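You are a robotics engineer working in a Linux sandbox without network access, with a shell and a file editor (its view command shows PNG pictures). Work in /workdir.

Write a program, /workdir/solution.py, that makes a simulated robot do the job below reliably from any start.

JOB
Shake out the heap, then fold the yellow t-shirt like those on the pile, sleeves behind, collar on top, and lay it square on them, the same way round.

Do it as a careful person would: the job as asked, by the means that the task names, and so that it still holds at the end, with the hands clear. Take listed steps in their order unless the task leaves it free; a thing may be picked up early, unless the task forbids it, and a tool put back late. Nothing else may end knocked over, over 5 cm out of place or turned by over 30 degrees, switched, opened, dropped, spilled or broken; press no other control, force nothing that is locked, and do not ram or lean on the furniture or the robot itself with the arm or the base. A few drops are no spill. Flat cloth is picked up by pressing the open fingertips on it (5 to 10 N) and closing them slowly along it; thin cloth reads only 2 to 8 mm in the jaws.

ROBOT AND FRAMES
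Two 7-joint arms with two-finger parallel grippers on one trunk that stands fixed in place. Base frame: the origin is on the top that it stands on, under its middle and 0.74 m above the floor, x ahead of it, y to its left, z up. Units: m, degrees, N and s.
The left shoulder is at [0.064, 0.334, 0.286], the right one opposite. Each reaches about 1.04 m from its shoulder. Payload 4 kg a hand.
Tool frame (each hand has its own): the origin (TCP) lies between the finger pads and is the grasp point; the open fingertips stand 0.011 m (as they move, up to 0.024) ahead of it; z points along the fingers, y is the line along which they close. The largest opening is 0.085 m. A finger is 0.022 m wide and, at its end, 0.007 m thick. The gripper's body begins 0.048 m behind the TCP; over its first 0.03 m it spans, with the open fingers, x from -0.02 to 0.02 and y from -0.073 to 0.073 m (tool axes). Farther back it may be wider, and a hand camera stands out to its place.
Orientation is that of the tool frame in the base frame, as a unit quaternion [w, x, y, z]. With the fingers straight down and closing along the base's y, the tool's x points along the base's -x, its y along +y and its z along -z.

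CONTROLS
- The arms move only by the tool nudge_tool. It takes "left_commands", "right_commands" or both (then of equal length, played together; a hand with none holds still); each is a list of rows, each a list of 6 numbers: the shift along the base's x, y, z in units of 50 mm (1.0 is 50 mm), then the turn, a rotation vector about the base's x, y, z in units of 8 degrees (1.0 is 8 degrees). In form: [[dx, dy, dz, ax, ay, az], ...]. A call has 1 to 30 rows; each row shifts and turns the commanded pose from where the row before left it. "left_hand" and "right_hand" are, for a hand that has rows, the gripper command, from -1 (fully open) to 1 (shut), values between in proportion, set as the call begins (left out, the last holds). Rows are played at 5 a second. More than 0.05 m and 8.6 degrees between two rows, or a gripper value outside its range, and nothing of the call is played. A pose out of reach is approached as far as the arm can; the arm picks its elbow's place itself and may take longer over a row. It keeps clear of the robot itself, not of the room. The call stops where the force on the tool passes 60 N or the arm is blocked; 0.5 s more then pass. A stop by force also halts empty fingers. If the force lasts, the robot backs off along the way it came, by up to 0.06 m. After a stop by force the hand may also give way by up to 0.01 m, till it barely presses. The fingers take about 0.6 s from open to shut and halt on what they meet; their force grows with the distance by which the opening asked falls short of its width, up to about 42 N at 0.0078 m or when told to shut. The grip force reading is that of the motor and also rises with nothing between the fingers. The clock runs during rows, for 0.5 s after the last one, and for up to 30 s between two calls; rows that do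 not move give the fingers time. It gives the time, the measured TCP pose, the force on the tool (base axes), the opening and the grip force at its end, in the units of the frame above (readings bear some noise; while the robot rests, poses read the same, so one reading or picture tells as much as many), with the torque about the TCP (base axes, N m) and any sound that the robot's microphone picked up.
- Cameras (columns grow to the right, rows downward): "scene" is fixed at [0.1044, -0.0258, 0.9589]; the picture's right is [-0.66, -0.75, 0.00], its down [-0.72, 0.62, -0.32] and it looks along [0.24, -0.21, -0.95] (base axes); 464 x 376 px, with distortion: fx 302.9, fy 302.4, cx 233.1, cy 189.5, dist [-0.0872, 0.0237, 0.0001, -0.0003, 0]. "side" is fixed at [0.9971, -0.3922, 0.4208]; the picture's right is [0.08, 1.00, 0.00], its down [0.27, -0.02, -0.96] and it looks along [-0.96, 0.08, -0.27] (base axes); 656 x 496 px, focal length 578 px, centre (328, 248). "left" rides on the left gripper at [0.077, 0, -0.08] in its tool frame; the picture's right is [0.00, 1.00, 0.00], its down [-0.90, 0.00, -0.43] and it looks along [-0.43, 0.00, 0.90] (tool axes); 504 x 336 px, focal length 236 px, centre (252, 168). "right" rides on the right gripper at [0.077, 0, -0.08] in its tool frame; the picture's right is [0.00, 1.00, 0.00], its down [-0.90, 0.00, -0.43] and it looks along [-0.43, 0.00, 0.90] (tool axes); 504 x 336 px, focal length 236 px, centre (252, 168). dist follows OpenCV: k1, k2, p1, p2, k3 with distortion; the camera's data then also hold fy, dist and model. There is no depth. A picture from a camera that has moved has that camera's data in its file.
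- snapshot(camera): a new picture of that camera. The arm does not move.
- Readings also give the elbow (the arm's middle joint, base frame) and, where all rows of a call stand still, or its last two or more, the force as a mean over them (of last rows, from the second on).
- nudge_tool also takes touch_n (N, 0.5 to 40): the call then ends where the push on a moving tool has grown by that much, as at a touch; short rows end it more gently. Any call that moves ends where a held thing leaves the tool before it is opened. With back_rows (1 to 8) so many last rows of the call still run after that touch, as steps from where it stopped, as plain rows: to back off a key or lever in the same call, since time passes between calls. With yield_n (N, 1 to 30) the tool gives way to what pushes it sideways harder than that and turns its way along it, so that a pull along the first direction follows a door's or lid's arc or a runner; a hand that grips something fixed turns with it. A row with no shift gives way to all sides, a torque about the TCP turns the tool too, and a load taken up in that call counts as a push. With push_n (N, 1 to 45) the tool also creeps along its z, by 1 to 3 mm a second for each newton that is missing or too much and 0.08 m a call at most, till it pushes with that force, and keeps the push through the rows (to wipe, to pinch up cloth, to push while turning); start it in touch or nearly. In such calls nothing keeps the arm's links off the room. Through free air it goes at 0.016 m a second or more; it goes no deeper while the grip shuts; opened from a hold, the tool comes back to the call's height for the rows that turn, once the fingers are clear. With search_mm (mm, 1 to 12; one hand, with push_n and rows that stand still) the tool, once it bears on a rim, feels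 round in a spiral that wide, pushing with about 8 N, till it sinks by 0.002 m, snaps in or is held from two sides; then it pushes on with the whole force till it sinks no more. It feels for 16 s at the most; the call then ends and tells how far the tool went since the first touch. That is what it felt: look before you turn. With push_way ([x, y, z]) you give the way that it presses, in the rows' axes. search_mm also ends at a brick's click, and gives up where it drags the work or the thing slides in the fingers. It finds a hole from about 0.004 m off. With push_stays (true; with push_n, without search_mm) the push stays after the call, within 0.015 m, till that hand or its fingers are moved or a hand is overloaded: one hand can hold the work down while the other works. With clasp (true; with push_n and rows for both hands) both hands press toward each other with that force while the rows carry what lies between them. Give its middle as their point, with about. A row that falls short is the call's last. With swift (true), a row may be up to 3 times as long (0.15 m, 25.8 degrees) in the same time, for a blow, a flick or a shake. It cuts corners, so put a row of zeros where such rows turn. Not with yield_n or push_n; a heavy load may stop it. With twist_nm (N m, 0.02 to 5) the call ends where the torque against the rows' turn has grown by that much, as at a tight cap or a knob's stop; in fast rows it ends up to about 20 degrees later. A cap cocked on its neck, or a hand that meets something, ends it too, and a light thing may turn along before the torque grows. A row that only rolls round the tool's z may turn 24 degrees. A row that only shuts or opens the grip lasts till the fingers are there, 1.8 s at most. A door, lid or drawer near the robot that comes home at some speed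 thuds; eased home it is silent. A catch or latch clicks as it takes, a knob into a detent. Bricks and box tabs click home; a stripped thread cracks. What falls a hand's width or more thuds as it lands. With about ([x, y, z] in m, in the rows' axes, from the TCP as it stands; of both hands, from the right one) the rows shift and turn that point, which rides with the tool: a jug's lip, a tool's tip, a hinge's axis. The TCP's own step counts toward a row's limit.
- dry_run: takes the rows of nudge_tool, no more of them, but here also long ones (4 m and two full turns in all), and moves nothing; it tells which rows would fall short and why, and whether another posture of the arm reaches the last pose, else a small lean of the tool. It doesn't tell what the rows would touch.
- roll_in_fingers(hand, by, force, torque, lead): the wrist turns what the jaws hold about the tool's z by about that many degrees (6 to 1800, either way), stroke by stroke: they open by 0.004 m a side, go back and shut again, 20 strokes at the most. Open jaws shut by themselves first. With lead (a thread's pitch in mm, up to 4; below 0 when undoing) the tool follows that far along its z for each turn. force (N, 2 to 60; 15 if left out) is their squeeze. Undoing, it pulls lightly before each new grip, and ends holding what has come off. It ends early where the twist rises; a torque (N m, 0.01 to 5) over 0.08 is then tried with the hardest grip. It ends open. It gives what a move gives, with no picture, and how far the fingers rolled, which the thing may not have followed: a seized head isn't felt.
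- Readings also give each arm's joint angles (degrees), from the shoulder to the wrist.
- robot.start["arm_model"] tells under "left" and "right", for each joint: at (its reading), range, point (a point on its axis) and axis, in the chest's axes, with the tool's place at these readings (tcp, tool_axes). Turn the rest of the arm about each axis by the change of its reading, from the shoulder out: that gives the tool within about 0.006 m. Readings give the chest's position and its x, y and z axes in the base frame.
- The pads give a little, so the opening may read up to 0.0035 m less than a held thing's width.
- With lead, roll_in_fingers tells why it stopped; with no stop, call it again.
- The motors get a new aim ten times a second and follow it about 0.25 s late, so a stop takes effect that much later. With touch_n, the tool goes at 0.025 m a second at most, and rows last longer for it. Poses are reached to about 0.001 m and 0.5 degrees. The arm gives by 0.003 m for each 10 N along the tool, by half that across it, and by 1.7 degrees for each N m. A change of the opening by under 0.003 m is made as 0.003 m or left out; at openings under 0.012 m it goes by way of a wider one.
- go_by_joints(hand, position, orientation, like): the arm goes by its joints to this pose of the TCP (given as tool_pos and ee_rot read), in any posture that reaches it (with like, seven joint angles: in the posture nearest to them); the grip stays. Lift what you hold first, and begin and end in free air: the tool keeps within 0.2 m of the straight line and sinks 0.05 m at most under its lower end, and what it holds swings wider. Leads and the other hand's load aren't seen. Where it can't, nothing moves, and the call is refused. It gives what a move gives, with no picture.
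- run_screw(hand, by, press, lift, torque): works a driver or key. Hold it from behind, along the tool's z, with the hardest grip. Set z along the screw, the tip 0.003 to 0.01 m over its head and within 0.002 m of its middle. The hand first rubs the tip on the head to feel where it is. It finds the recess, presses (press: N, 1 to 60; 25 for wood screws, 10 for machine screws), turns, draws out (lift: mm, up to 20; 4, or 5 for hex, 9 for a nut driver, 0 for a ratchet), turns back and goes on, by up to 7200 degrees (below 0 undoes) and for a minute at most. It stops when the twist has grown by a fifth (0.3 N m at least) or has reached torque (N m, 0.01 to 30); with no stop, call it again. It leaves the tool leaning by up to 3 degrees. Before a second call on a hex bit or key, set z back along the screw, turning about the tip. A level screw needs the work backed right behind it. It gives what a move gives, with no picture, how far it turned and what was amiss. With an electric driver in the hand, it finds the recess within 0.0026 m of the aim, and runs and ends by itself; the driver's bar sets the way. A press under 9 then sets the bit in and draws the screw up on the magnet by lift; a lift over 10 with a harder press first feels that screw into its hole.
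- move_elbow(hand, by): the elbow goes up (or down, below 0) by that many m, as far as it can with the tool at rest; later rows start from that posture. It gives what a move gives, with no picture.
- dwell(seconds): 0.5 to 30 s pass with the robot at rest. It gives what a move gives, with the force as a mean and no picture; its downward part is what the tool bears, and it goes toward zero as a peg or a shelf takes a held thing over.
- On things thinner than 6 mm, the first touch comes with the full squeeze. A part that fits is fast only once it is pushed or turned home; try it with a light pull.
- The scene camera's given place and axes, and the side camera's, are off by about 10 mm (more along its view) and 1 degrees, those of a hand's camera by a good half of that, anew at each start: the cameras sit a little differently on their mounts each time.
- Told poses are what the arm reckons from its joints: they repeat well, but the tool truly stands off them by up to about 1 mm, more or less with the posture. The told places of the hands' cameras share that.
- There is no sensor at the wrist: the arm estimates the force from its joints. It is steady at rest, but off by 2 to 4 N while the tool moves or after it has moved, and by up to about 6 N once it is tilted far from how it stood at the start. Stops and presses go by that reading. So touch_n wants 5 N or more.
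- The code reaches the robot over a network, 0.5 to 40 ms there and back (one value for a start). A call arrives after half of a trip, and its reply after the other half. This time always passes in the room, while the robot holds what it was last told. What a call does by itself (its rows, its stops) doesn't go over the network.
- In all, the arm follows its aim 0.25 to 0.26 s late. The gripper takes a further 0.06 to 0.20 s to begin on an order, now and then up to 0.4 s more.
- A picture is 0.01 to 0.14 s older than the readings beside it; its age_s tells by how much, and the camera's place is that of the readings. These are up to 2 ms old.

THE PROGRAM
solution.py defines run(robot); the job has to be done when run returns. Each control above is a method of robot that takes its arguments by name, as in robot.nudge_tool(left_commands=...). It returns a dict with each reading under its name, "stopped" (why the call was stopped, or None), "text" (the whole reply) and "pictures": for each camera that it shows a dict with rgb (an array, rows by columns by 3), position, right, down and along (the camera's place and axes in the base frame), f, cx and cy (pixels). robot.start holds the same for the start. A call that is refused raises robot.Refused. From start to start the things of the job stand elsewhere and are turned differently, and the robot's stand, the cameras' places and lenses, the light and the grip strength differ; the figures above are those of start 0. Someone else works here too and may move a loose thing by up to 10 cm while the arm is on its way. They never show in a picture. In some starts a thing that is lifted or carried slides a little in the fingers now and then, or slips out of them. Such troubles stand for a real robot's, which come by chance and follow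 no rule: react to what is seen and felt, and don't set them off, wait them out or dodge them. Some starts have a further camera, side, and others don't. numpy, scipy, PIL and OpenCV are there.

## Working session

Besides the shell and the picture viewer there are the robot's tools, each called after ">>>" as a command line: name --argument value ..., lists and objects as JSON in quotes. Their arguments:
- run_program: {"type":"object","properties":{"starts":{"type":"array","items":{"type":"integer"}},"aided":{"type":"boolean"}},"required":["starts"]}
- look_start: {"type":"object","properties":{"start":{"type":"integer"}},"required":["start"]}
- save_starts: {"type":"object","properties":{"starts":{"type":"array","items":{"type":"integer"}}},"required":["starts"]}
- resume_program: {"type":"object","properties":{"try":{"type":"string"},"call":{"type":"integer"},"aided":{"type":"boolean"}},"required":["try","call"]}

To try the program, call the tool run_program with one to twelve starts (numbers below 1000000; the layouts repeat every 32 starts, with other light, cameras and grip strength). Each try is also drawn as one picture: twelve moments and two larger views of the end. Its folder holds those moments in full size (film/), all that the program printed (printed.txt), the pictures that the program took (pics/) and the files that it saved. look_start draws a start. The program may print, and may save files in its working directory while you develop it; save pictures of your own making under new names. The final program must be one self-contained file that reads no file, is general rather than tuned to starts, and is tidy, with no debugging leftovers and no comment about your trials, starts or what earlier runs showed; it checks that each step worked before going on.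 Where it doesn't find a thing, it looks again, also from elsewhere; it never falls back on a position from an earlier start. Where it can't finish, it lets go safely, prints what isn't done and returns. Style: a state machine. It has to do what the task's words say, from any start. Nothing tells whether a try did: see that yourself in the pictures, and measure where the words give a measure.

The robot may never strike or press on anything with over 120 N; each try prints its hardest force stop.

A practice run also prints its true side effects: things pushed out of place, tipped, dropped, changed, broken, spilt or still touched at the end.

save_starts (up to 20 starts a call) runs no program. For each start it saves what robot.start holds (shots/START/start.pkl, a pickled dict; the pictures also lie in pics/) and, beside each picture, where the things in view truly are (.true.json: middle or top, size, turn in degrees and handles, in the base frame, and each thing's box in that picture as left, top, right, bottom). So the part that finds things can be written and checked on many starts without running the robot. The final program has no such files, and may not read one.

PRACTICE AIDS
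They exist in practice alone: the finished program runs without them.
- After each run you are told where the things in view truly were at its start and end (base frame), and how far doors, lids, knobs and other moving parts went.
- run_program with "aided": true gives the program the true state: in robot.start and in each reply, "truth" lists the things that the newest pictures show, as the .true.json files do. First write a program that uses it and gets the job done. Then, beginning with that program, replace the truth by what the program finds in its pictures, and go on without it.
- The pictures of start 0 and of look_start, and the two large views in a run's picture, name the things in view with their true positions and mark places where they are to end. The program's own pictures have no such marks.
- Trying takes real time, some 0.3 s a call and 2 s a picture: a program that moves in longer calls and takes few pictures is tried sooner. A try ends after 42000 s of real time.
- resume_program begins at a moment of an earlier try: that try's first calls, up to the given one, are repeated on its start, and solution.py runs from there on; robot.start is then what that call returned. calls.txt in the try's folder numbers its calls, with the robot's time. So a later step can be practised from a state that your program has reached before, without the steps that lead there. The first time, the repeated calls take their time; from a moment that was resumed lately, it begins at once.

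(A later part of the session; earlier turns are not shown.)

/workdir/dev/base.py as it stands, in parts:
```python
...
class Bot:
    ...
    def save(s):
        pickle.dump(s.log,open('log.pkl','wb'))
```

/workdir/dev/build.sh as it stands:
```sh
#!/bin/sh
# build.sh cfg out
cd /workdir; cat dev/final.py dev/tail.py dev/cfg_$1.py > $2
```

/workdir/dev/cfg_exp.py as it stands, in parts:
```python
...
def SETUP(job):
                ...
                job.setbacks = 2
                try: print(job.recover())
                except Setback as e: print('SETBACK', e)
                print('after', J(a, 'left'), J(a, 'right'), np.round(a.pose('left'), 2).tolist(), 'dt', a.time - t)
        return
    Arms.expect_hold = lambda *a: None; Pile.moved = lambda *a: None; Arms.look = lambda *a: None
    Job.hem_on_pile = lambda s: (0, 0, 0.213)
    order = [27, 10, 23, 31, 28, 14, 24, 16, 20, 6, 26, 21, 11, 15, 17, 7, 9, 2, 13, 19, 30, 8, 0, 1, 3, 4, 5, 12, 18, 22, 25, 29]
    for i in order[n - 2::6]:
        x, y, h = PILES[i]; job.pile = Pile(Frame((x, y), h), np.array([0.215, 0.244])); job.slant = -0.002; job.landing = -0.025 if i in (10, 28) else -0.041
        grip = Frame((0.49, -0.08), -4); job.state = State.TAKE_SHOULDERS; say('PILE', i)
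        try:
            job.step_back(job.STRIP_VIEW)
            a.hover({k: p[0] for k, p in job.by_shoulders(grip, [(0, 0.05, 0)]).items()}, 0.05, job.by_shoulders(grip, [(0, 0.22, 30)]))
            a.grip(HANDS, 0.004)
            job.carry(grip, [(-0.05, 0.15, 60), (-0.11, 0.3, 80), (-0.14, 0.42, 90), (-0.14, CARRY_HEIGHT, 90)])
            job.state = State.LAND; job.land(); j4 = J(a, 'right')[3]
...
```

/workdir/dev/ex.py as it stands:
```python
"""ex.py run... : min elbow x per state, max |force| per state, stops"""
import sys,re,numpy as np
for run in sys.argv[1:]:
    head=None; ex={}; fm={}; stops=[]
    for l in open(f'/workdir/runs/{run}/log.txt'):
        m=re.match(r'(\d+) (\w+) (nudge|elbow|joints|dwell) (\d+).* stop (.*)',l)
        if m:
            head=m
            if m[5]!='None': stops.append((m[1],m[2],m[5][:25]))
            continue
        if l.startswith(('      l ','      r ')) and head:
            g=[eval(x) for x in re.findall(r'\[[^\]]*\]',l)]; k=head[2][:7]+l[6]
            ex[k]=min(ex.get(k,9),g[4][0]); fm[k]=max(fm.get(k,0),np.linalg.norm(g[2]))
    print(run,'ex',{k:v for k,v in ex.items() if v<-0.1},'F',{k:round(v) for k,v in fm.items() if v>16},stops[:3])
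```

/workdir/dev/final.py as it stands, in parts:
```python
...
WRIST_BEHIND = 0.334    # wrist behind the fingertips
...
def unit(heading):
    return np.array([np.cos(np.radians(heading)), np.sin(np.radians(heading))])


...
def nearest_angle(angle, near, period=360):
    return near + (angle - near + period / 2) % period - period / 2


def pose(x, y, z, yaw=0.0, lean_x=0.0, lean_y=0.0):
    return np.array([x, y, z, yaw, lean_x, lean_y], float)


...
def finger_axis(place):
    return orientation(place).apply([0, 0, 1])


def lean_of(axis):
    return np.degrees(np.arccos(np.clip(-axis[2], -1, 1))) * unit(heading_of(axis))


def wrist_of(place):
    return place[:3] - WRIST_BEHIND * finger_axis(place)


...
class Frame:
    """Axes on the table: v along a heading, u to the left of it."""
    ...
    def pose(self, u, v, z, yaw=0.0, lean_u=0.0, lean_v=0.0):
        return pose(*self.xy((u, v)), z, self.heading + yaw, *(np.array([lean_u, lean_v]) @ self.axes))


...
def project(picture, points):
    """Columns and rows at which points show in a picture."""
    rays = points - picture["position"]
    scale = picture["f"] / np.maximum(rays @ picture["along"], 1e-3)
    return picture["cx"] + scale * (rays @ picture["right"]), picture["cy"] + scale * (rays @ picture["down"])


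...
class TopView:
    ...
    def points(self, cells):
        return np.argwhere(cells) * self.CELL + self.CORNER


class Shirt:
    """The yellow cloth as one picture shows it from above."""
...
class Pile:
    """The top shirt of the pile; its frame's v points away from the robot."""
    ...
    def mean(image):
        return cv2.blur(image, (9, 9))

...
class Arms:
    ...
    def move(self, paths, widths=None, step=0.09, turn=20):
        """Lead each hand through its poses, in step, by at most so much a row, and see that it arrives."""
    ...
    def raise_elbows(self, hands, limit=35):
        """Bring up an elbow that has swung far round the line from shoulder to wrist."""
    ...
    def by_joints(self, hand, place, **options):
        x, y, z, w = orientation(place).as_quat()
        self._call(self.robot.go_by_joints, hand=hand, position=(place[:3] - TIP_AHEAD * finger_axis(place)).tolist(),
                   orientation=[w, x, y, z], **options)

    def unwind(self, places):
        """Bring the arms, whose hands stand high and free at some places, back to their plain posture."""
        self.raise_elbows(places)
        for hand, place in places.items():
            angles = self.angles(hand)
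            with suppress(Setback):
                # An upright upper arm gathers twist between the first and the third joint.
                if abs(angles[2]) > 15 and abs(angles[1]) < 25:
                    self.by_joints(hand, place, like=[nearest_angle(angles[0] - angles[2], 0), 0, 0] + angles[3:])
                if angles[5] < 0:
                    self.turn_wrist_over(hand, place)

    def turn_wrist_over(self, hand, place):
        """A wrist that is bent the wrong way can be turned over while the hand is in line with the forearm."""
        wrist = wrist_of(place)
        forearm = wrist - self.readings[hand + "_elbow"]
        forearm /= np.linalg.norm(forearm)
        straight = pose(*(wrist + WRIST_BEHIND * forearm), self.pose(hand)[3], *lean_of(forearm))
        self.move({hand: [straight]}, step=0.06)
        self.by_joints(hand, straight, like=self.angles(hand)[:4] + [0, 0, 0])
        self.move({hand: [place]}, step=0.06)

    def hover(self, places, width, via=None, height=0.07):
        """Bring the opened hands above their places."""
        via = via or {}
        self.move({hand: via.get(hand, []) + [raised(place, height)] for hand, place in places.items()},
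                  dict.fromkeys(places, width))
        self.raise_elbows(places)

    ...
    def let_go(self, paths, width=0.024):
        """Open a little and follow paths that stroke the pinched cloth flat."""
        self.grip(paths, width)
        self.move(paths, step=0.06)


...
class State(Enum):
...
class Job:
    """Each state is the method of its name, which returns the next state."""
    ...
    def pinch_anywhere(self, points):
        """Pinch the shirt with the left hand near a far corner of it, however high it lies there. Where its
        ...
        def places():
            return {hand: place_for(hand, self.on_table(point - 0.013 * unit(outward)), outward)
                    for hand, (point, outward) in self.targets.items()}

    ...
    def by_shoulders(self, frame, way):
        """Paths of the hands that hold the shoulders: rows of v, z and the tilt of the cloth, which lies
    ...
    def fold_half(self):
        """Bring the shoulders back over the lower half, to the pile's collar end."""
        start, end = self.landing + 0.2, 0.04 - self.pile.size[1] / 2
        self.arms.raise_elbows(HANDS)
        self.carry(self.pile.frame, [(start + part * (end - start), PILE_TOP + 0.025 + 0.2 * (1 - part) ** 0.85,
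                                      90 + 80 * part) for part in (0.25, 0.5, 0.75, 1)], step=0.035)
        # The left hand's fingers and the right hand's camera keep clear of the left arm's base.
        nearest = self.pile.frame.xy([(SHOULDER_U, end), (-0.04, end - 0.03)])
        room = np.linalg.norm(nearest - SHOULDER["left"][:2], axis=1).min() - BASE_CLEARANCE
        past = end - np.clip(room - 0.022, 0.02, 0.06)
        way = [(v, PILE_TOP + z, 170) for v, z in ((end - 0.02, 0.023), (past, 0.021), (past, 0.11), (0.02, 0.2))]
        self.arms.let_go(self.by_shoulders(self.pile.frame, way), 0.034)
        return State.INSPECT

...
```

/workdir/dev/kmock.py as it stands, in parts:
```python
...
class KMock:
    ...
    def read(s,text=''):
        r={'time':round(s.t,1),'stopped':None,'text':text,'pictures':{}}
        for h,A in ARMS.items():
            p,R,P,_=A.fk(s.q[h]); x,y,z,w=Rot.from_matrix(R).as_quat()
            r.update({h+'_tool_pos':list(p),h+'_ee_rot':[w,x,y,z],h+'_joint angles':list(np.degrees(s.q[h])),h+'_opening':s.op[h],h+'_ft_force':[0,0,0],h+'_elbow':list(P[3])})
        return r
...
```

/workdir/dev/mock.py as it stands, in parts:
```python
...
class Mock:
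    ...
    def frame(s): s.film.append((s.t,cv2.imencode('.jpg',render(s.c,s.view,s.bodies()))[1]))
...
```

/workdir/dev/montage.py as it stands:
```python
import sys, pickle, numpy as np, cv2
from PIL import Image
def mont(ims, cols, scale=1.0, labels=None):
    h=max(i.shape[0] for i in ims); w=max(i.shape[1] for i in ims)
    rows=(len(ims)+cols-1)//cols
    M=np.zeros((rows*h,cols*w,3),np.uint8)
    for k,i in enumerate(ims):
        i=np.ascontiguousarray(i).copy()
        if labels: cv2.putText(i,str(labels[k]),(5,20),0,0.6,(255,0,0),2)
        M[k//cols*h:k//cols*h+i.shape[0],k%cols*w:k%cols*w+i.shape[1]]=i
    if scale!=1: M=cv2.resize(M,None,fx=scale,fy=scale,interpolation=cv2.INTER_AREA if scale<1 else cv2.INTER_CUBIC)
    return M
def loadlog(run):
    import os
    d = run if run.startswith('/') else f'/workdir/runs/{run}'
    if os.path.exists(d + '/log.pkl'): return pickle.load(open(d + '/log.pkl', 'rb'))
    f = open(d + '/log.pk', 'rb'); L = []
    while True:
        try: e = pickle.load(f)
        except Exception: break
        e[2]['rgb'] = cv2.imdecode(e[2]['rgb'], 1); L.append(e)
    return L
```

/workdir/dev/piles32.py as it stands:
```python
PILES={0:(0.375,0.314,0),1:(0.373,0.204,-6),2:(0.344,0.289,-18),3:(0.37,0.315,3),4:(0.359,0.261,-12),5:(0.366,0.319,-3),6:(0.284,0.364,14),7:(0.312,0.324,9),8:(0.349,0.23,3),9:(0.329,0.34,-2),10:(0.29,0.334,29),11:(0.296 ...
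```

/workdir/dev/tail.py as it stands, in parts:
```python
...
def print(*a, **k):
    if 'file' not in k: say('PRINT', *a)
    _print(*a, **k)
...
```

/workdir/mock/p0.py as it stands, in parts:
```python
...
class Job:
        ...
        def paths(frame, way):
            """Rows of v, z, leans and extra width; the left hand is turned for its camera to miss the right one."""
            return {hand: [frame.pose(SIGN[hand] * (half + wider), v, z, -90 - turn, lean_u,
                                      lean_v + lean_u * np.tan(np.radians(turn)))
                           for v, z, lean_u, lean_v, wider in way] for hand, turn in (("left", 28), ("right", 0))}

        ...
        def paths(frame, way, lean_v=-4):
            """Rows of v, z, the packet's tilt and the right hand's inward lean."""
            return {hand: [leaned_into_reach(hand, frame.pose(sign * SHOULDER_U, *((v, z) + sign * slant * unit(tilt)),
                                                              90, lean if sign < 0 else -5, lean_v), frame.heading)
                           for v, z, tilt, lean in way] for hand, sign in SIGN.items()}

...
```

```bash
cd /workdir; sed -n '/^PILE 14/,/^PILE 21/p' runs/027_start7/log.txt | sed 's/, / /g' | cut -c1-150 | tail -32; grep -v "^      r" runs/027_start1/log.txt | sed 's/, / /g' | cut -c1-150 | sed -n 14,62p
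```

```text
      r [0.266 0.247 0.514] [70 5 26] 0.0038 [0.6 -0.7 -2.1] [51 32 -51 35 30 94 -11] e [0.2 -0.17 0.65]
8 LAND dwell 0  t 20.6 real 17 stop None
      l [0.322 0.4 0.508] [70 20 -27] 0.0035 [0.4 -0.6 -0.6] [78 -49 37 81 22 103 -101] e [0.0 0.64 0.57]
      r [0.266 0.247 0.514] [70 5 26] 0.0038 [0.7 -0.6 -2.0] [51 32 -51 35 30 94 -11] e [0.2 -0.17 0.65]
9 LAND nudge 12  t 24.3 real 20 stop None
      l [0.51 0.334 0.274] [70 -6 -17] 0.0035 [0.3 0.2 -0.1] [128 -54 87 78 38 95 -102] e [0.28 0.59 0.54]
      r [0.452 0.179 0.278] [70 4 24] 0.0038 [-0.8 0.1 -1.9] [20 40 -52 70 26 60 4] e [0.32 -0.25 0.61]
10 FOLD_HALF elbow 0  t 27.8 real 23 stop None
      l [0.51 0.334 0.274] [70 -6 -17] 0.0035 [1.3 1.5 0.1] [159 -26 170 77 -10 86 -57] e [0.24 0.38 0.66]
      r [0.452 0.179 0.278] [70 4 24] 0.0038 [-1.1 0.4 -1.8] [20 40 -52 70 26 60 4] e [0.32 -0.25 0.61]
11 FOLD_HALF elbow 0  t 29.9 real 25 stop None
      l [0.51 0.334 0.274] [70 -6 -17] 0.0035 [1.3 1.6 0.1] [159 -26 169 77 -10 86 -57] e [0.24 0.38 0.66]
      r [0.451 0.179 0.277] [70 4 24] 0.0038 [-2.1 0.7 -2.1] [38 32 -13 71 -6 57 24] e [0.24 -0.2 0.64]
12 FOLD_HALF nudge 12  t 33.6 real 29 stop None
      l [0.284 0.414 0.066] [53 -5 -2] 0.0035 [0.3 0.3 1.3] [133 -21 153 137 20 31 -49] e [0.17 0.43 0.68]
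      r [0.227 0.261 0.066] [94 2 16] 0.0038 [-0.5 1.0 0.6] [67 44 -9 88 6 32 16] e [0.18 -0.07 0.59]
13 FOLD_HALF nudge 1 left_hand=0.2 right_hand=0.2 t 34.8 real 30 stop None
      l [0.284 0.414 0.066] [53 -5 -2] 0.0336 [0.3 0.4 1.3] [133 -21 153 137 20 31 -49] e [0.17 0.43 0.68]
      r [0.227 0.261 0.066] [94 2 16] 0.0339 [-0.5 1.0 0.7] [67 44 -9 88 6 32 16] e [0.18 -0.07 0.59]
14 FOLD_HALF nudge 7  t 37.7 real 33 stop None
      l [0.238 0.431 0.106] [52 -4 -1] 0.0336 [0.6 0.4 -0.5] [85 -35 90 140 44 54 -79] e [0.05 0.57 0.63]
      r [0.178 0.279 0.065] [94 2 16] 0.0339 [0.3 0.0 -1.7] [74 44 -7 87 6 33 11] e [0.15 -0.05 0.59]
   > _misses SHORT 0.233 at 3 of 7
15 FOLD_HALF nudge 13  t 39.3 real 35 stop None
      l [0.238 0.432 0.128] [52 -5 -1] 0.0336 [-0.9 0.4 -1.1] [79 -25 91 138 32 52 -64] e [0.04 0.5 0.67]
      r [0.178 0.278 0.087] [94 2 16] 0.0339 [-0.7 0.5 -1.0] [73 42 -8 86 6 36 11] e [0.15 -0.06 0.6]
   > _misses SHORT 0.217 at 3 of 7
PRINT 14 SETBACK FOLD_HALF a hand did not get where it was sent
16 FOLD_HALF nudge 2  t 40.3 real 36 stop None
      l [0.238 0.466 0.18] [52 -5 -2] 0.0336 [-0.1 0.1 -1.4] [65 -26 78 129 28 65 -55] e [-0.01 0.5 0.66]
      r [0.178 0.244 0.181] [94 2 16] 0.0339 [0.8 1.4 -0.4] [71 31 -10 87 5 46 12] e [0.14 -0.13 0.65]
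PILE 21
PRINT flipped [-48 45 -136 110 -139 -102 92]
6 CALIBRATE nudge 7  t 19.4 real 16 stop None
      l [0.299 0.249 0.336] [0 11 0] 0.0851 [-1.6 0.5 0.4] [-48 44 -136 110 -139 -103 92] e [0.24 0.56 0.59]
7 CALIBRATE nudge 13  t 21.9 real 18 stop None
      l [0.439 0.096 0.578] [-90 0 -88] 0.0851 [-1.3 1.7 0.9] [-15 91 -175 97 -104 -86 176] e [0.46 0.46 0.28]
   > _misses SHORT 0.307 at 8 of 13
8 CALIBRATE nudge 15  t 22.8 real 19 stop None
      l [0.438 0.113 0.575] [-89 1 -88] 0.0851 [-2.7 3.2 0.1] [-18 92 -175 97 -106 -86 176] e [0.46 0.47 0.27]
   > _misses SHORT 0.301 at 9 of 13
PRINT SETBACK a hand did not get where it was sent
PRINT stuck [-18 92 -175 97 -106 -86 176]
9 CALIBRATE dwell 0  t 24.3 real 20 stop None
      l [0.438 0.113 0.575] [-89 1 -88] 0.0851 [-2.8 3.3 0.1] [-18 92 -175 97 -106 -86 176] e [0.46 0.47 0.27]
10 CALIBRATE elbow 0  t 25.1 real 20 stop None
      l [0.438 0.113 0.575] [-89 1 -88] 0.0851 [-2.8 3.3 0.2] [-18 92 -175 97 -106 -86 176] e [0.46 0.47 0.27]
11 CALIBRATE elbow 0  t 27.8 real 23 stop None
      l [0.438 0.113 0.575] [-89 1 -88] 0.0851 [-2.8 3.2 0.2] [-18 92 -175 97 -106 -86 176] e [0.46 0.47 0.27]
12 CALIBRATE nudge 1  t 28.5 real 24 stop None
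      l [0.438 0.113 0.575] [-89 1 -88] 0.0851 [-2.8 3.3 0.1] [-18 92 -175 97 -106 -86 176] e [0.46 0.47 0.27]
13 CALIBRATE joints 0  t 33.0 real 28 stop None
      l [0.42 0.12 0.45] [0 0 0] 0.0851 [0.1 1.2 1.5] [-6 35 -89 55 -140 -118 118] e [0.29 0.37 0.63]
14 CALIBRATE nudge 1  t 33.7 real 29 stop None
      l [0.42 0.12 0.449] [0 0 0] 0.0851 [0.1 1.1 1.5] [-6 35 -89 55 -140 -118 118] e [0.29 0.37 0.63]
15 CALIBRATE joints 0  t 42.6 real 37 stop None
      l [0.42 0.12 0.449] [0 0 0] 0.0851 [0.2 1.1 1.5] [-6 35 -89 55 -140 -118 118] e [0.29 0.37 0.63]
16 CALIBRATE nudge 1 left_hand=-1 right_hand=-1 t 43.3 real 38 stop None
      l [0.42 0.12 0.449] [0 0 0] 0.0851 [0.2 1.1 1.5] [-6 35 -89 55 -140 -118 118] e [0.29 0.37 0.63]
17 CALIBRATE nudge 4 left_hand=-1 right_hand=-1 t 45.8 real 40 stop None
      l [0.32 0.269 0.338] [0 11 0] 0.0851 [-0.1 0.3 0.4] [-64 38 -131 109 -142 -93 111] e [0.15 0.56 0.62]
18 CALIBRATE elbow 0  t 48.4 real 43 stop None
      l [0.32 0.269 0.337] [0 11 0] 0.0851 [-0.9 0.8 0.7] [-122 17 -148 109 -166 -76 151] e [-0.02 0.42 0.69]
19 CALIBRATE joints 0  t 57.4 real 50 stop None
      l [0.32 0.27 0.336] [0 11 0] 0.0851 [-0.2 1.5 0.1] [48 -17 21 111 -168 -76 151] e [-0.02 0.43 0.69]
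20 CALIBRATE nudge 7  t 59.8 real 52 stop None
      l [0.546 0.105 0.638] [0 74 -42] 0.0851 [-1.1 2.0 0.4] [52 -18 23 110 -135 0 112] e [-0.01 0.43 0.69]
21 CALIBRATE joints 0  t 66.7 real 56 stop None
      l [0.546 0.105 0.638] [0 74 -42] 0.0851 [-0.6 1.8 1.1] [51 -17 23 111 -135 0 112] e [-0.01 0.43 0.69]
22 CALIBRATE nudge 7  t 69.1 real 58 stop None
      l [0.32 0.271 0.336] [0 11 0] 0.0851 [0.0 0.7 1.0] [76 -23 36 111 -159 -79 138] e [0.03 0.49 0.67]
PRINT State.SURVEY
PRINT after [76 -23 36 111 -159 -79 138] [33 6 -1 70 3 99 -34] [0.32 0.27 0.34 -0.46 10.91 -0.16] dt 46.3
23 CALIBRATE nudge 3  t 70.3 real 59 stop None
      l [0.32 0.27 0.336] [0 11 0] 0.0851 [-0.1 0.6 0.9] [76 -23 36 111 -159 -79 138] e [0.03 0.48 0.68]
24 CALIBRATE nudge 6  t 74.9 real 63 stop None
      l [0.256 0.019 0.304] [0 1 0] 0.0851 [-0.4 0.3 -0.6] [175 -28 89 96 -151 -85 90] e [0.25 0.33 0.66]
   > _misses SHORT 0.207 at 4 of 6
25 CALIBRATE nudge 9  t 77.2 real 65 stop None
      l [0.162 -0.109 0.203] [1 -12 -34] 0.0851 [-1.0 1.2 0.9] [175 -38 93 126 -139 -25 74] e [0.31 0.34 0.62]
   > _misses SHORT 0.007 at 6 of 6
```

```bash
cd /workdir; python3 - <<'EOF'
s=open('/workdir/dev/final.py').read()
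def rep(a,b,n=1):
    global s
    assert s.count(a)==n,(s.count(a),a)
    s=s.replace(a,b)
a=s.index('    def unwind(self, places):'); b=s.index('    def hover(self')
s=s[:a]+'''    def unwind(self, places):
        """Bring the arms, whose hands stand high and free at some places, back to their plain posture."""
        for hand, place in places.items():
            with suppress(Setback):
                self.raise_elbows([hand], limit=20 if abs(self.angles(hand)[2]) > 30 else 35)
                angles = self.angles(hand)
                # An upright upper arm gathers twist between the first and the third joint.
                if abs(angles[2]) > 22 and abs(angles[1]) < 25:
                    self.by_joints(hand, place, like=[nearest_angle(angles[0] - angles[2], 0), 0, 0] + angles[3:])
                if angles[5] < 0:
                    self.turn_wrist_over(hand, place)

    def turn_wrist_over(self, hand, place):
        """A wrist that is bent the wrong way can be turned over while the hand is nearly in line with the forearm."""
        wrist = wrist_of(place)
        axis = wrist - self.readings[hand + "_elbow"] + 0.08 * finger_axis(place)
        axis /= np.linalg.norm(axis)
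        straight = pose(*(wrist + WRIST_BEHIND * axis), self.pose(hand)[3], *lean_of(axis))
        self.move({hand: [straight]}, step=0.06)
        angles = self.angles(hand)
        self.by_joints(hand, straight, like=angles[:4] + [0, -angles[5], nearest_angle(angles[4] + angles[6], 0)])
        self.move({hand: [place]}, step=0.06)

'''+s[b:]
rep('''        self.arms.let_go(self.by_shoulders(self.pile.frame, way), 0.034)
''','''        paths = self.by_shoulders(self.pile.frame, way)
        paths["right"][2][:2] -= 0.045 * self.pile.frame.axes[0]    # it rises away from the left shoulder
        self.arms.let_go(paths, 0.034)
''')
open('/workdir/dev/final.py','w').write(s)
c=open('/workdir/dev/cfg_exp.py').read()
c=c.replace("for i in order[n - 2::6]:","for i in ([14, 27, 31], [23, 24, 14], [16, 26, 20], [6, 9, 2], [13, 17, 14], [27, 31, 21])[n - 2]:")
open('/workdir/dev/cfg_exp.py','w').write(c)
EOF
awk 'length>120' dev/final.py; sh dev/build.sh exp solution.py
```

```text
(no output)
```

>>> run_program --starts '[0,1,2,3,4,5,6,7]' --aided true

```text
start 0: the program ran to its end; ended at 112 s after 31 calls; force stops 0; side effects: none; picture: runs/028_start0/film.png
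truly, at the start (base frame, m): yellow t-shirt middle [0.324, -0.142, 0.035], its own corners (two of the hem, then the upper outer ends) [[0.243, -0.138, 0.002], [0.319, -0.119, 0.001], [0.341, -0.24, 0.001], [0.263, -0.069, 0.003]], the middle of its top edge [0.415, -0.195, 0.002], 17% lying open; blue plug middle [0.345, -0.614, 0.006], turned 90.0 degrees; red plug middle [0.307, -0.626, 0.006], turned 90.0 degrees; yellow plug middle [0.269, -0.614, 0.006], turned 90.0 degrees; brown plug middle [0.231, -0.626, 0.006], turned 90.0 degrees; green plug middle [0.193, -0.602, 0.006], turned 90.0 degrees
truly, at the end (base frame, m): yellow t-shirt middle [0.324, -0.142, 0.035], its own corners (two of the hem, then the upper outer ends) [[0.243, -0.138, 0.002], [0.319, -0.119, 0.001], [0.341, -0.24, 0.001], [0.263, -0.069, 0.003]], the middle of its top edge [0.415, -0.195, 0.002], 17% lying open; folded blue t-shirt middle [0.375, 0.314, 0.031], turned 90.0 degrees; folded green t-shirt middle [0.367, 0.311, 0.01], turned 87.0 degrees
0 view [21, -15, 3, 110, 4, 74, -19] [34, 6, -1, 70, 3, 99, -34]
fold end [19, 18, -46, 124, -38, 22, -29]
set [6, 41, -79, 127, -118, -20, 54]
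after [38, -17, 9, 111, 8, 76, -30] [0.3, 0.25, 0.34, 0.12, 11.14, 0.01] dt 27.3
fold end [30, 15, -33, 124, -49, 25, -19]
set [6, 41, -79, 127, -118, -19, 54]
after [41, -10, 40, 105, 7, 72, -3] [0.39, 0.36, 0.34, 0.46, 11.14, 0.04] dt 25.700000000000003
fold end [42, 13, -18, 124, -55, 29, -13]
set [6, 42, -79, 127, -117, -20, 54]
after [42, -13, 4, 109, 8, 76, -39] [0.3, 0.2, 0.34, -0.35, 11.14, -0.03] dt 24.5
halted at CALIBRATE

start 1: the program ran to its end; ended at 121 s after 42 calls; force stops 0; side effects: none; picture: runs/028_start1/film.png
truly, at the start (base frame, m): yellow t-shirt middle [0.325, -0.164, 0.037], its own corners (two of the hem, then the upper outer ends) [[0.337, -0.232, 0.002], [0.307, -0.187, 0.002], [0.315, -0.054, 0.001], [0.388, -0.178, 0.005]], the middle of its top edge [0.332, -0.13, 0.058], 16% lying open; blue plug middle [0.345, -0.614, 0.006], turned 90.0 degrees; red plug middle [0.307, -0.626, 0.006], turned 90.0 degrees; yellow plug middle [0.269, -0.614, 0.006], turned 90.0 degrees; brown plug middle [0.231, -0.626, 0.006], turned 90.0 degrees; green plug middle [0.193, -0.602, 0.006], turned 90.0 degrees; folded blue t-shirt middle [0.373, 0.204, 0.031], turned 84.0 degrees
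truly, at the end (base frame, m): yellow t-shirt middle [0.325, -0.164, 0.037], its own corners (two of the hem, then the upper outer ends) [[0.337, -0.232, 0.002], [0.307, -0.187, 0.002], [0.315, -0.054, 0.001], [0.388, -0.178, 0.005]], the middle of its top edge [0.332, -0.13, 0.058], 16% lying open; folded blue t-shirt middle [0.373, 0.204, 0.031], turned 84.0 degrees; folded green t-shirt middle [0.364, 0.206, 0.01], turned 82.0 degrees
1 view [24, -15, 5, 110, 5, 74, -20] [30, 7, -6, 70, 4, 100, -34]
fold end [21, 18, -44, 124, -42, 23, -26]
set [6, 41, -79, 127, -118, -20, 54]
flipped [-48, 45, -137, 110, -139, -102, 92]
SETBACK a hand did not get where it was sent
stuck [-17, 92, -175, 97, -106, -86, 176]
State.SURVEY
after [39, -16, 16, 111, 9, 75, -26] [32, 6, -2, 70, 3, 99, -34] [0.32, 0.27, 0.34, -0.23, 11.25, 0.09] dt 46.400000000000006
fold end [32, 15, -29, 124, -51, 27, -17]
set [6, 41, -78, 127, -117, -19, 53]
flipped [-48, 44, -136, 110, -139, -102, 92]
stuck [6, 51, -57, 76, -147, -73, 6]
State.SURVEY
after [39, -16, 16, 110, 9, 75, -25] [31, 6, -3, 70, 3, 99, -34] [0.32, 0.27, 0.34, 0.0, 10.78, -0.11] dt 38.3
halted at CALIBRATE

start 2: the program ran to its end; ended at 129 s after 48 calls; force stops 0; side effects: none; picture: runs/028_start2/film.png
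truly, at the start (base frame, m): yellow t-shirt middle [0.325, -0.164, 0.037], its own corners (two of the hem, then the upper outer ends) [[0.337, -0.232, 0.002], [0.307, -0.188, 0.002], [0.315, -0.054, 0.001], [0.388, -0.178, 0.005]], the middle of its top edge [0.331, -0.13, 0.058], 16% lying open; blue plug middle [0.345, -0.614, 0.006], turned 90.0 degrees; red plug middle [0.307, -0.626, 0.006], turned 90.0 degrees; yellow plug middle [0.269, -0.614, 0.006], turned 90.0 degrees; brown plug middle [0.231, -0.626, 0.006], turned 90.0 degrees; green plug middle [0.193, -0.602, 0.006], turned 90.0 degrees
truly, at the end (base frame, m): yellow t-shirt middle [0.325, -0.164, 0.037], its own corners (two of the hem, then the upper outer ends) [[0.337, -0.232, 0.002], [0.307, -0.188, 0.002], [0.315, -0.054, 0.001], [0.388, -0.178, 0.005]], the middle of its top edge [0.331, -0.13, 0.058], 16% lying open; folded blue t-shirt middle [0.344, 0.289, 0.031], turned 72.0 degrees; folded green t-shirt middle [0.334, 0.288, 0.01], turned 69.0 degrees
2 view [14, -15, -2, 110, 2, 74, -16] [32, 6, -3, 70, 3, 99, -34]
14 ok j4 71 [41, -20, 22, 112, 12, 76, -22]
27 ok j4 51 [-15, -19, -5, 113, -4, 75, 11]
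31 ok j4 80 [0, -18, -10, 112, -1, 76, -9]
halted at INSPECT

start 3: the program ran to its end; ended at 135 s after 49 calls; force stops 0; side effects: none; picture: runs/028_start3/film.png
truly, at the start (base frame, m): yellow t-shirt middle [0.305, -0.14, 0.037], its own corners (two of the hem, then the upper outer ends) [[0.293, -0.072, 0.002], [0.323, -0.117, 0.002], [0.315, -0.25, 0.001], [0.242, -0.126, 0.005]], the middle of its top edge [0.298, -0.174, 0.058], 16% lying open; blue plug middle [0.345, -0.614, 0.006], turned 90.0 degrees; red plug middle [0.307, -0.626, 0.006], turned 90.0 degrees; yellow plug middle [0.269, -0.614, 0.006], turned 90.0 degrees; brown plug middle [0.231, -0.626, 0.006], turned 90.0 degrees; green plug middle [0.193, -0.602, 0.006], turned 90.0 degrees
truly, at the end (base frame, m): yellow t-shirt middle [0.305, -0.14, 0.037], its own corners (two of the hem, then the upper outer ends) [[0.293, -0.072, 0.002], [0.323, -0.117, 0.002], [0.315, -0.25, 0.001], [0.242, -0.126, 0.005]], the middle of its top edge [0.298, -0.174, 0.058], 16% lying open; folded blue t-shirt middle [0.37, 0.315, 0.031], turned 93.0 degrees; folded green t-shirt middle [0.36, 0.308, 0.01], turned 90.0 degrees
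3 view [26, -15, 7, 110, 6, 74, -21] [21, 7, -16, 70, 5, 99, -36]
23 ok j4 38 [-14, -19, -1, 112, -3, 75, 14]
24 ok j4 72 [-5, -18, -12, 112, -2, 75, -6]
14 ok j4 70 [10, -17, 2, 112, 2, 74, -8]
halted at INSPECT

start 4: the program ran to its end; ended at 135 s after 48 calls; force stops 0; side effects: none; picture: runs/028_start4/film.png
truly, at the start (base frame, m): yellow t-shirt middle [0.305, -0.14, 0.037], its own corners (two of the hem, then the upper outer ends) [[0.293, -0.072, 0.002], [0.323, -0.117, 0.002], [0.315, -0.25, 0.001], [0.242, -0.126, 0.005]], the middle of its top edge [0.298, -0.174, 0.058], 16% lying open; blue plug middle [0.345, -0.614, 0.006], turned 90.0 degrees; red plug middle [0.307, -0.626, 0.006], turned 90.0 degrees; yellow plug middle [0.269, -0.614, 0.006], turned 90.0 degrees; brown plug middle [0.231, -0.626, 0.006], turned 90.0 degrees; green plug middle [0.193, -0.602, 0.006], turned 90.0 degrees
truly, at the end (base frame, m): yellow t-shirt middle [0.305, -0.14, 0.037], its own corners (two of the hem, then the upper outer ends) [[0.293, -0.072, 0.002], [0.323, -0.117, 0.002], [0.315, -0.25, 0.001], [0.242, -0.126, 0.005]], the middle of its top edge [0.298, -0.174, 0.058], 16% lying open; folded blue t-shirt middle [0.359, 0.261, 0.031], turned 78.0 degrees; folded green t-shirt middle [0.349, 0.264, 0.01], turned 76.0 degrees
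4 view [33, -16, 12, 111, 7, 74, -23] [34, 6, -1, 70, 3, 99, -34]
16 ok j4 76 [19, -17, 0, 112, 4, 75, -20]
26 ok j4 57 [-3, -18, -5, 112, -1, 75, -2]
20 ok j4 37 [-7, -19, 0, 112, -2, 75, 7]
halted at INSPECT

start 5: the program ran to its end; ended at 138 s after 49 calls; force stops 0; side effects: none; picture: runs/028_start5/film.png
truly, at the start (base frame, m): yellow t-shirt middle [0.305, -0.14, 0.037], its own corners (two of the hem, then the upper outer ends) [[0.293, -0.072, 0.002], [0.323, -0.117, 0.002], [0.315, -0.25, 0.001], [0.242, -0.126, 0.005]], the middle of its top edge [0.298, -0.174, 0.058], 16% lying open; blue plug middle [0.345, -0.614, 0.006], turned 90.0 degrees; red plug middle [0.307, -0.626, 0.006], turned 90.0 degrees; yellow plug middle [0.269, -0.614, 0.006], turned 90.0 degrees; brown plug middle [0.231, -0.626, 0.006], turned 90.0 degrees; green plug middle [0.193, -0.602, 0.006], turned 90.0 degrees
truly, at the end (base frame, m): yellow t-shirt middle [0.305, -0.14, 0.037], its own corners (two of the hem, then the upper outer ends) [[0.293, -0.072, 0.002], [0.323, -0.117, 0.002], [0.315, -0.25, 0.001], [0.242, -0.126, 0.005]], the middle of its top edge [0.298, -0.174, 0.058], 16% lying open; folded blue t-shirt middle [0.366, 0.319, 0.031], turned 87.0 degrees; folded green t-shirt middle [0.357, 0.318, 0.01], turned 84.0 degrees
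5 view [28, -16, 8, 110, 6, 74, -22] [37, 6, 3, 70, 3, 100, -33]
6 ok j4 41 [-25, -19, -8, 112, -6, 76, 18]
9 ok j4 38 [-15, -18, -8, 112, -4, 75, 9]
2 ok j4 69 [2, -15, -6, 110, 0, 74, -8]
halted at INSPECT

start 6: the program ran to its end; ended at 129 s after 49 calls; force stops 0; side effects: none; picture: runs/028_start6/film.png
truly, at the start (base frame, m): yellow t-shirt middle [0.305, -0.14, 0.037], its own corners (two of the hem, then the upper outer ends) [[0.293, -0.072, 0.002], [0.323, -0.117, 0.002], [0.315, -0.25, 0.001], [0.242, -0.126, 0.005]], the middle of its top edge [0.298, -0.174, 0.058], 16% lying open; blue plug middle [0.345, -0.614, 0.006], turned 90.0 degrees; red plug middle [0.307, -0.626, 0.006], turned 90.0 degrees; yellow plug middle [0.269, -0.614, 0.006], turned 90.0 degrees; brown plug middle [0.231, -0.626, 0.006], turned 90.0 degrees; green plug middle [0.193, -0.602, 0.006], turned 90.0 degrees
truly, at the end (base frame, m): yellow t-shirt middle [0.305, -0.14, 0.037], its own corners (two of the hem, then the upper outer ends) [[0.293, -0.072, 0.002], [0.323, -0.117, 0.002], [0.315, -0.25, 0.001], [0.242, -0.126, 0.005]], the middle of its top edge [0.298, -0.174, 0.058], 16% lying open; folded blue t-shirt middle [0.284, 0.364, 0.031], turned 104.0 degrees; folded green t-shirt middle [0.273, 0.351, 0.01], turned 101.0 degrees
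6 view [20, -15, 3, 110, 4, 74, -18] [26, 7, -10, 70, 5, 100, -35]
13 ok j4 46 [-4, -18, -10, 112, -2, 75, -4]
17 ok j4 46 [-1, -19, -8, 112, -2, 75, -7]
14 ok j4 70 [13, -18, 5, 112, 3, 74, -9]
halted at INSPECT

start 7: the program ran to its end; ended at 135 s after 48 calls; force stops 0; side effects: none; picture: runs/028_start7/film.png
truly, at the start (base frame, m): yellow t-shirt middle [0.305, -0.14, 0.037], its own corners (two of the hem, then the upper outer ends) [[0.293, -0.072, 0.002], [0.323, -0.117, 0.002], [0.315, -0.25, 0.001], [0.242, -0.126, 0.005]], the middle of its top edge [0.298, -0.174, 0.058], 16% lying open; blue plug middle [0.345, -0.614, 0.006], turned 90.0 degrees; red plug middle [0.307, -0.626, 0.006], turned 90.0 degrees; yellow plug middle [0.269, -0.614, 0.006], turned 90.0 degrees; brown plug middle [0.231, -0.626, 0.006], turned 90.0 degrees; green plug middle [0.193, -0.602, 0.006], turned 90.0 degrees
truly, at the end (base frame, m): yellow t-shirt middle [0.305, -0.14, 0.037], its own corners (two of the hem, then the upper outer ends) [[0.293, -0.072, 0.002], [0.323, -0.117, 0.002], [0.315, -0.25, 0.001], [0.242, -0.126, 0.005]], the middle of its top edge [0.298, -0.174, 0.058], 16% lying open; folded blue t-shirt middle [0.312, 0.324, 0.031], turned 99.0 degrees; folded green t-shirt middle [0.3, 0.312, 0.01], turned 96.0 degrees
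7 view [8, -15, -6, 110, 1, 74, -14] [29, 7, -6, 70, 4, 100, -34]
27 ok j4 51 [-14, -19, -4, 112, -3, 76, 10]
31 ok j4 81 [0, -18, -10, 112, -1, 75, -9]
21 ok j4 61 [10, -18, -5, 112, 1, 75, -15]
halted at INSPECT
```

```bash
cd /workdir; cp dev/final.py dev/final_v9.py; python3 dev/ex.py $(ls runs | grep ^028) 2>&1 | tail -9 | cut -c1-140; cat > /tmp/p.py <<'EOF'
import sys,os; sys.path.insert(0,'/workdir/dev')
from montage import *
import final as F
ims=[];lab=[]
class A:
    def hover(s,p,*a,**k): s.p=p['left']
    def touch(s,*a): pass
    def grip(s,*a,**k): pass
from piles32 import PILES
for run in sorted(r for r in os.listdir('/workdir/runs') if r[:3] in('024','025')):
    L=loadlog(run); first=True
    for i,l in enumerate(L):
        if l[0]=='PICK_UP' and l[1]=='left':
            heaped=not any(k[0]=='REGRASP' for k in L[:i]); sh=F.Shirt(l[2],0.06 if heaped else 0.035)
            if heaped: print(run[4:],len(sh.inner),np.round((sh.inner.mean(0)-sh.points.mean(0))*1000),end='; '); continue
            j=F.Job.__new__(F.Job); j.arms=A(); j.visits=F.Counter({F.State.PICK_UP:1}); t=PILES[int(run.split('start')[1])%32]; j.pile=F.Pile(F.Frame(t[:2],t[2]),np.array([.215,.244]))
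            j.pinch_anywhere(sh.inner); im=l[2]['rgb'].copy(); p=j.arms.p
            for s in(-1,1):
                c,r=F.project(l[2],np.r_[p[:2]+s*0.025*F.unit(p[3]+90),0.004]); cv2.circle(im,(int(c),int(r)),4,(255,0,0),-1)
            ims.append(im); lab.append(f'{run[4:]} {i}')
Image.fromarray(mont(ims,4,1,lab)).save('/workdir/view/a.png')
EOF
python3 /tmp/p.py; sh dev/build.sh mock mock/p.py; cd mock; (timeout 500 python3 ../dev/mock.py /workdir/mock/p.py 3 heap m6 2>&1 | tail -12 | cut -c1-200)
```

```text
028_start0 ex {} F {} []
028_start1 ex {} F {} []
028_start2 ex {} F {} []
028_start3 ex {} F {} []
028_start4 ex {} F {} []
028_start5 ex {'LANDl': -0.11} F {} []
028_start6 ex {'LANDl': -0.12} F {} []
028_start7 ex {} F {} []
start39 3511 [1. 3.]; start40 3608 [1. 3.]; start42 2912 [4. 2.]; start46 3377 [0. 1.]; start48 3346 [-0. -1.]; start49 3331 [0. 1.]; start53 3461 [0. 3.]; start56 3423 [0. 1.]; start102 3592 [1. 3.]; start106 3056 [4. 2.]; start112 3400 [-1. -1.]; start116 3198 [3. 0.]; start117 3569 [0. 3.]; start121 3527 [1. 3.]; start122 3133 [ 3. -0.]; start123 3147 [ 3. -0.]; start124 3498 [0. 3.]; start125 3205 [3. 0.]; start126 3436 [-0. -1.]; start127 3372 [0. 1.]; INSPECT: its edges are off those of the pile.
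halted at RECOVER
m6 sim 211 real 300 x -0.131 0.112 (-.122 .122) y -0.147 0.129 (.1075) z 0.001 0.063 neck [-0.119  0.001  0.039]
[(127.9, 'OWNBASE right')]
```

View /workdir/view/a.png

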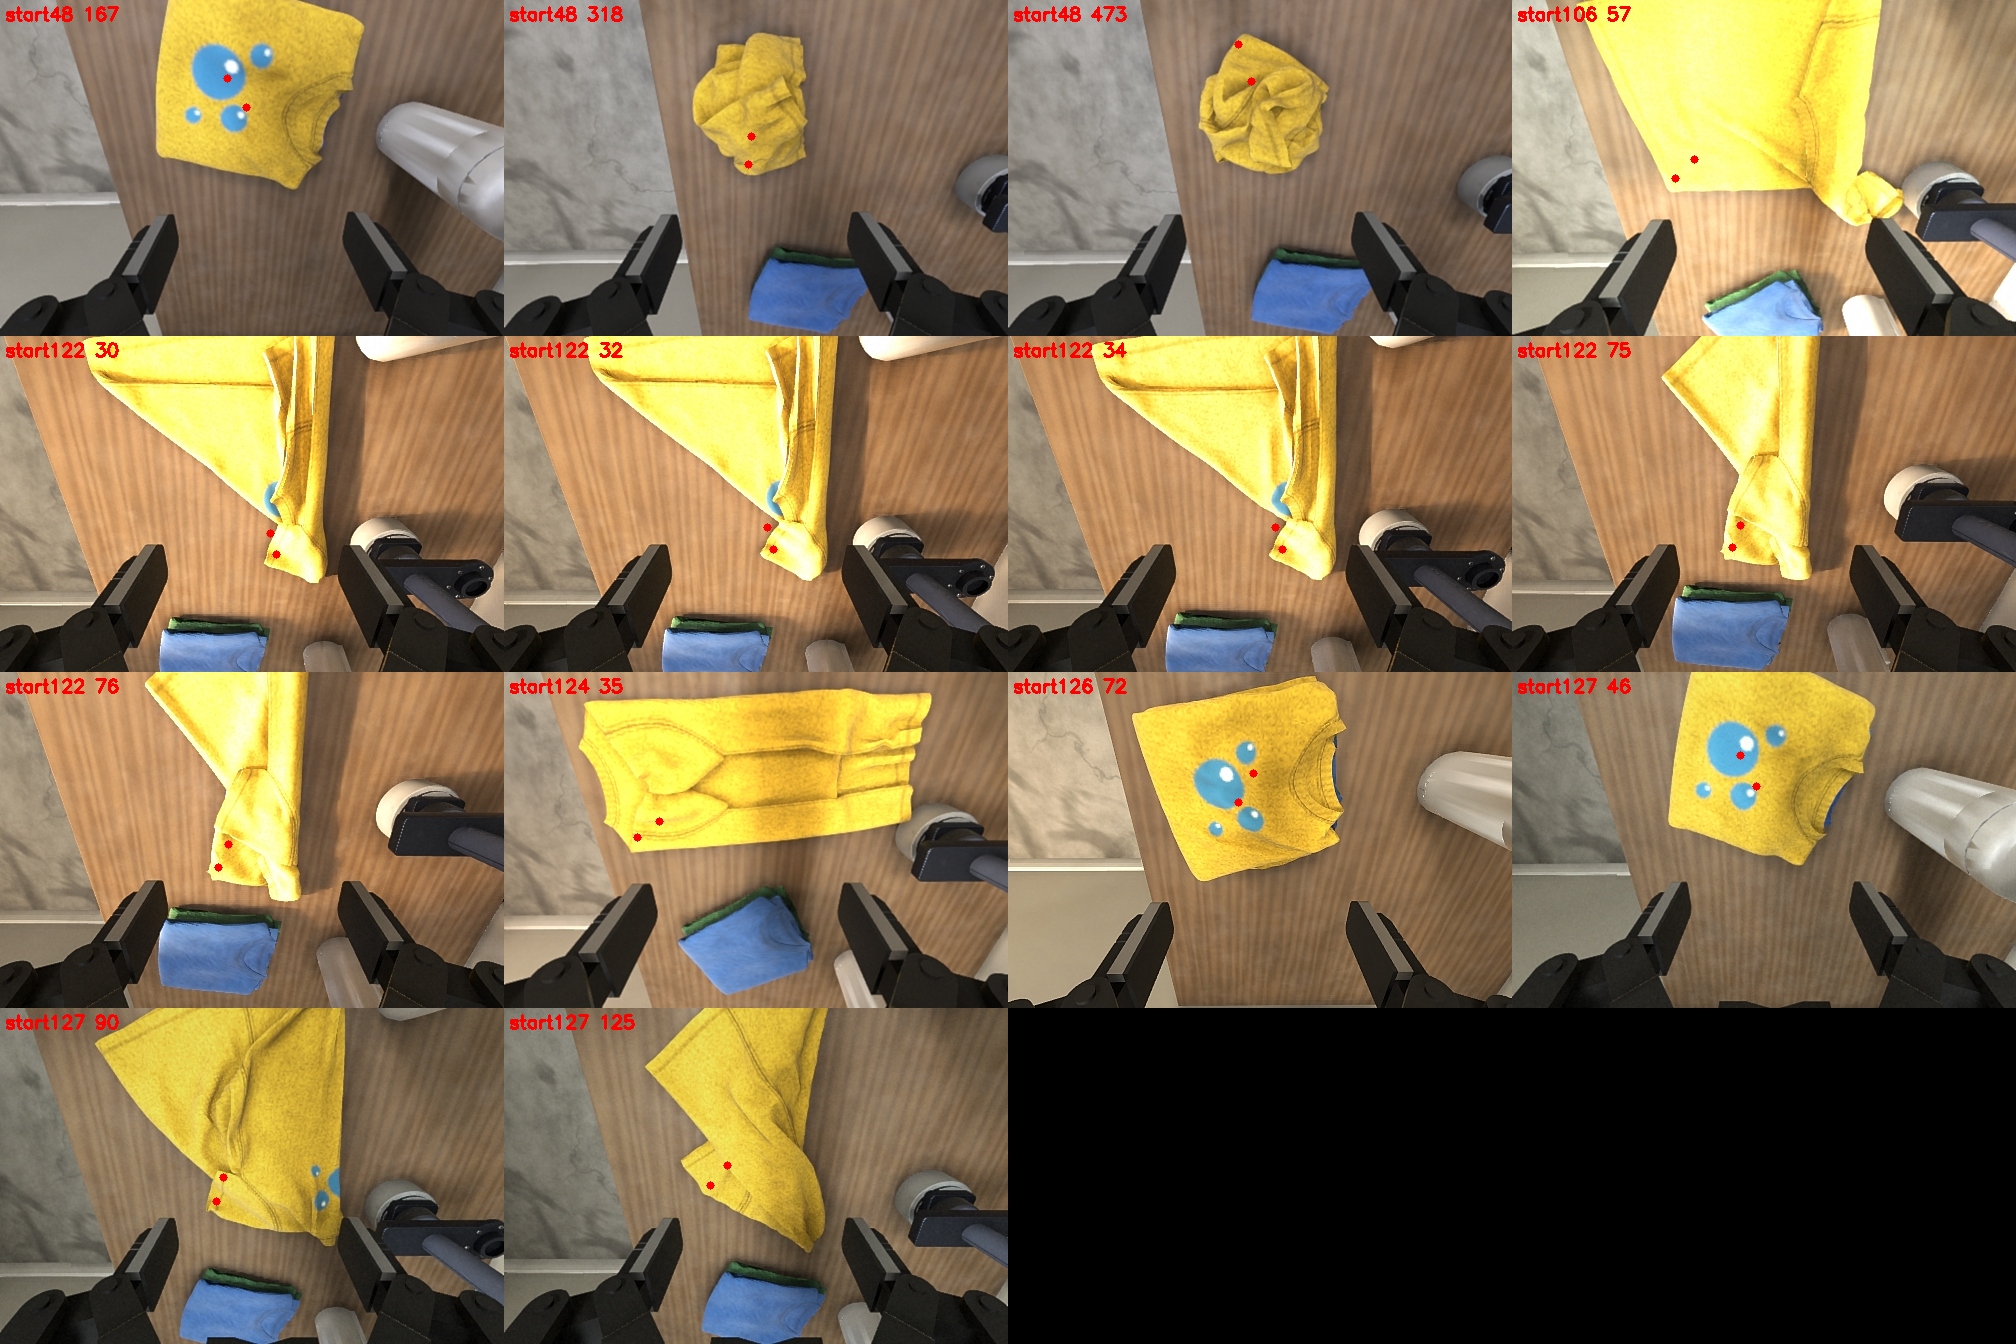

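```bash
cd /workdir; cp dev/final.py solution.py; wc -l solution.py
```

```text
1389 solution.py
```

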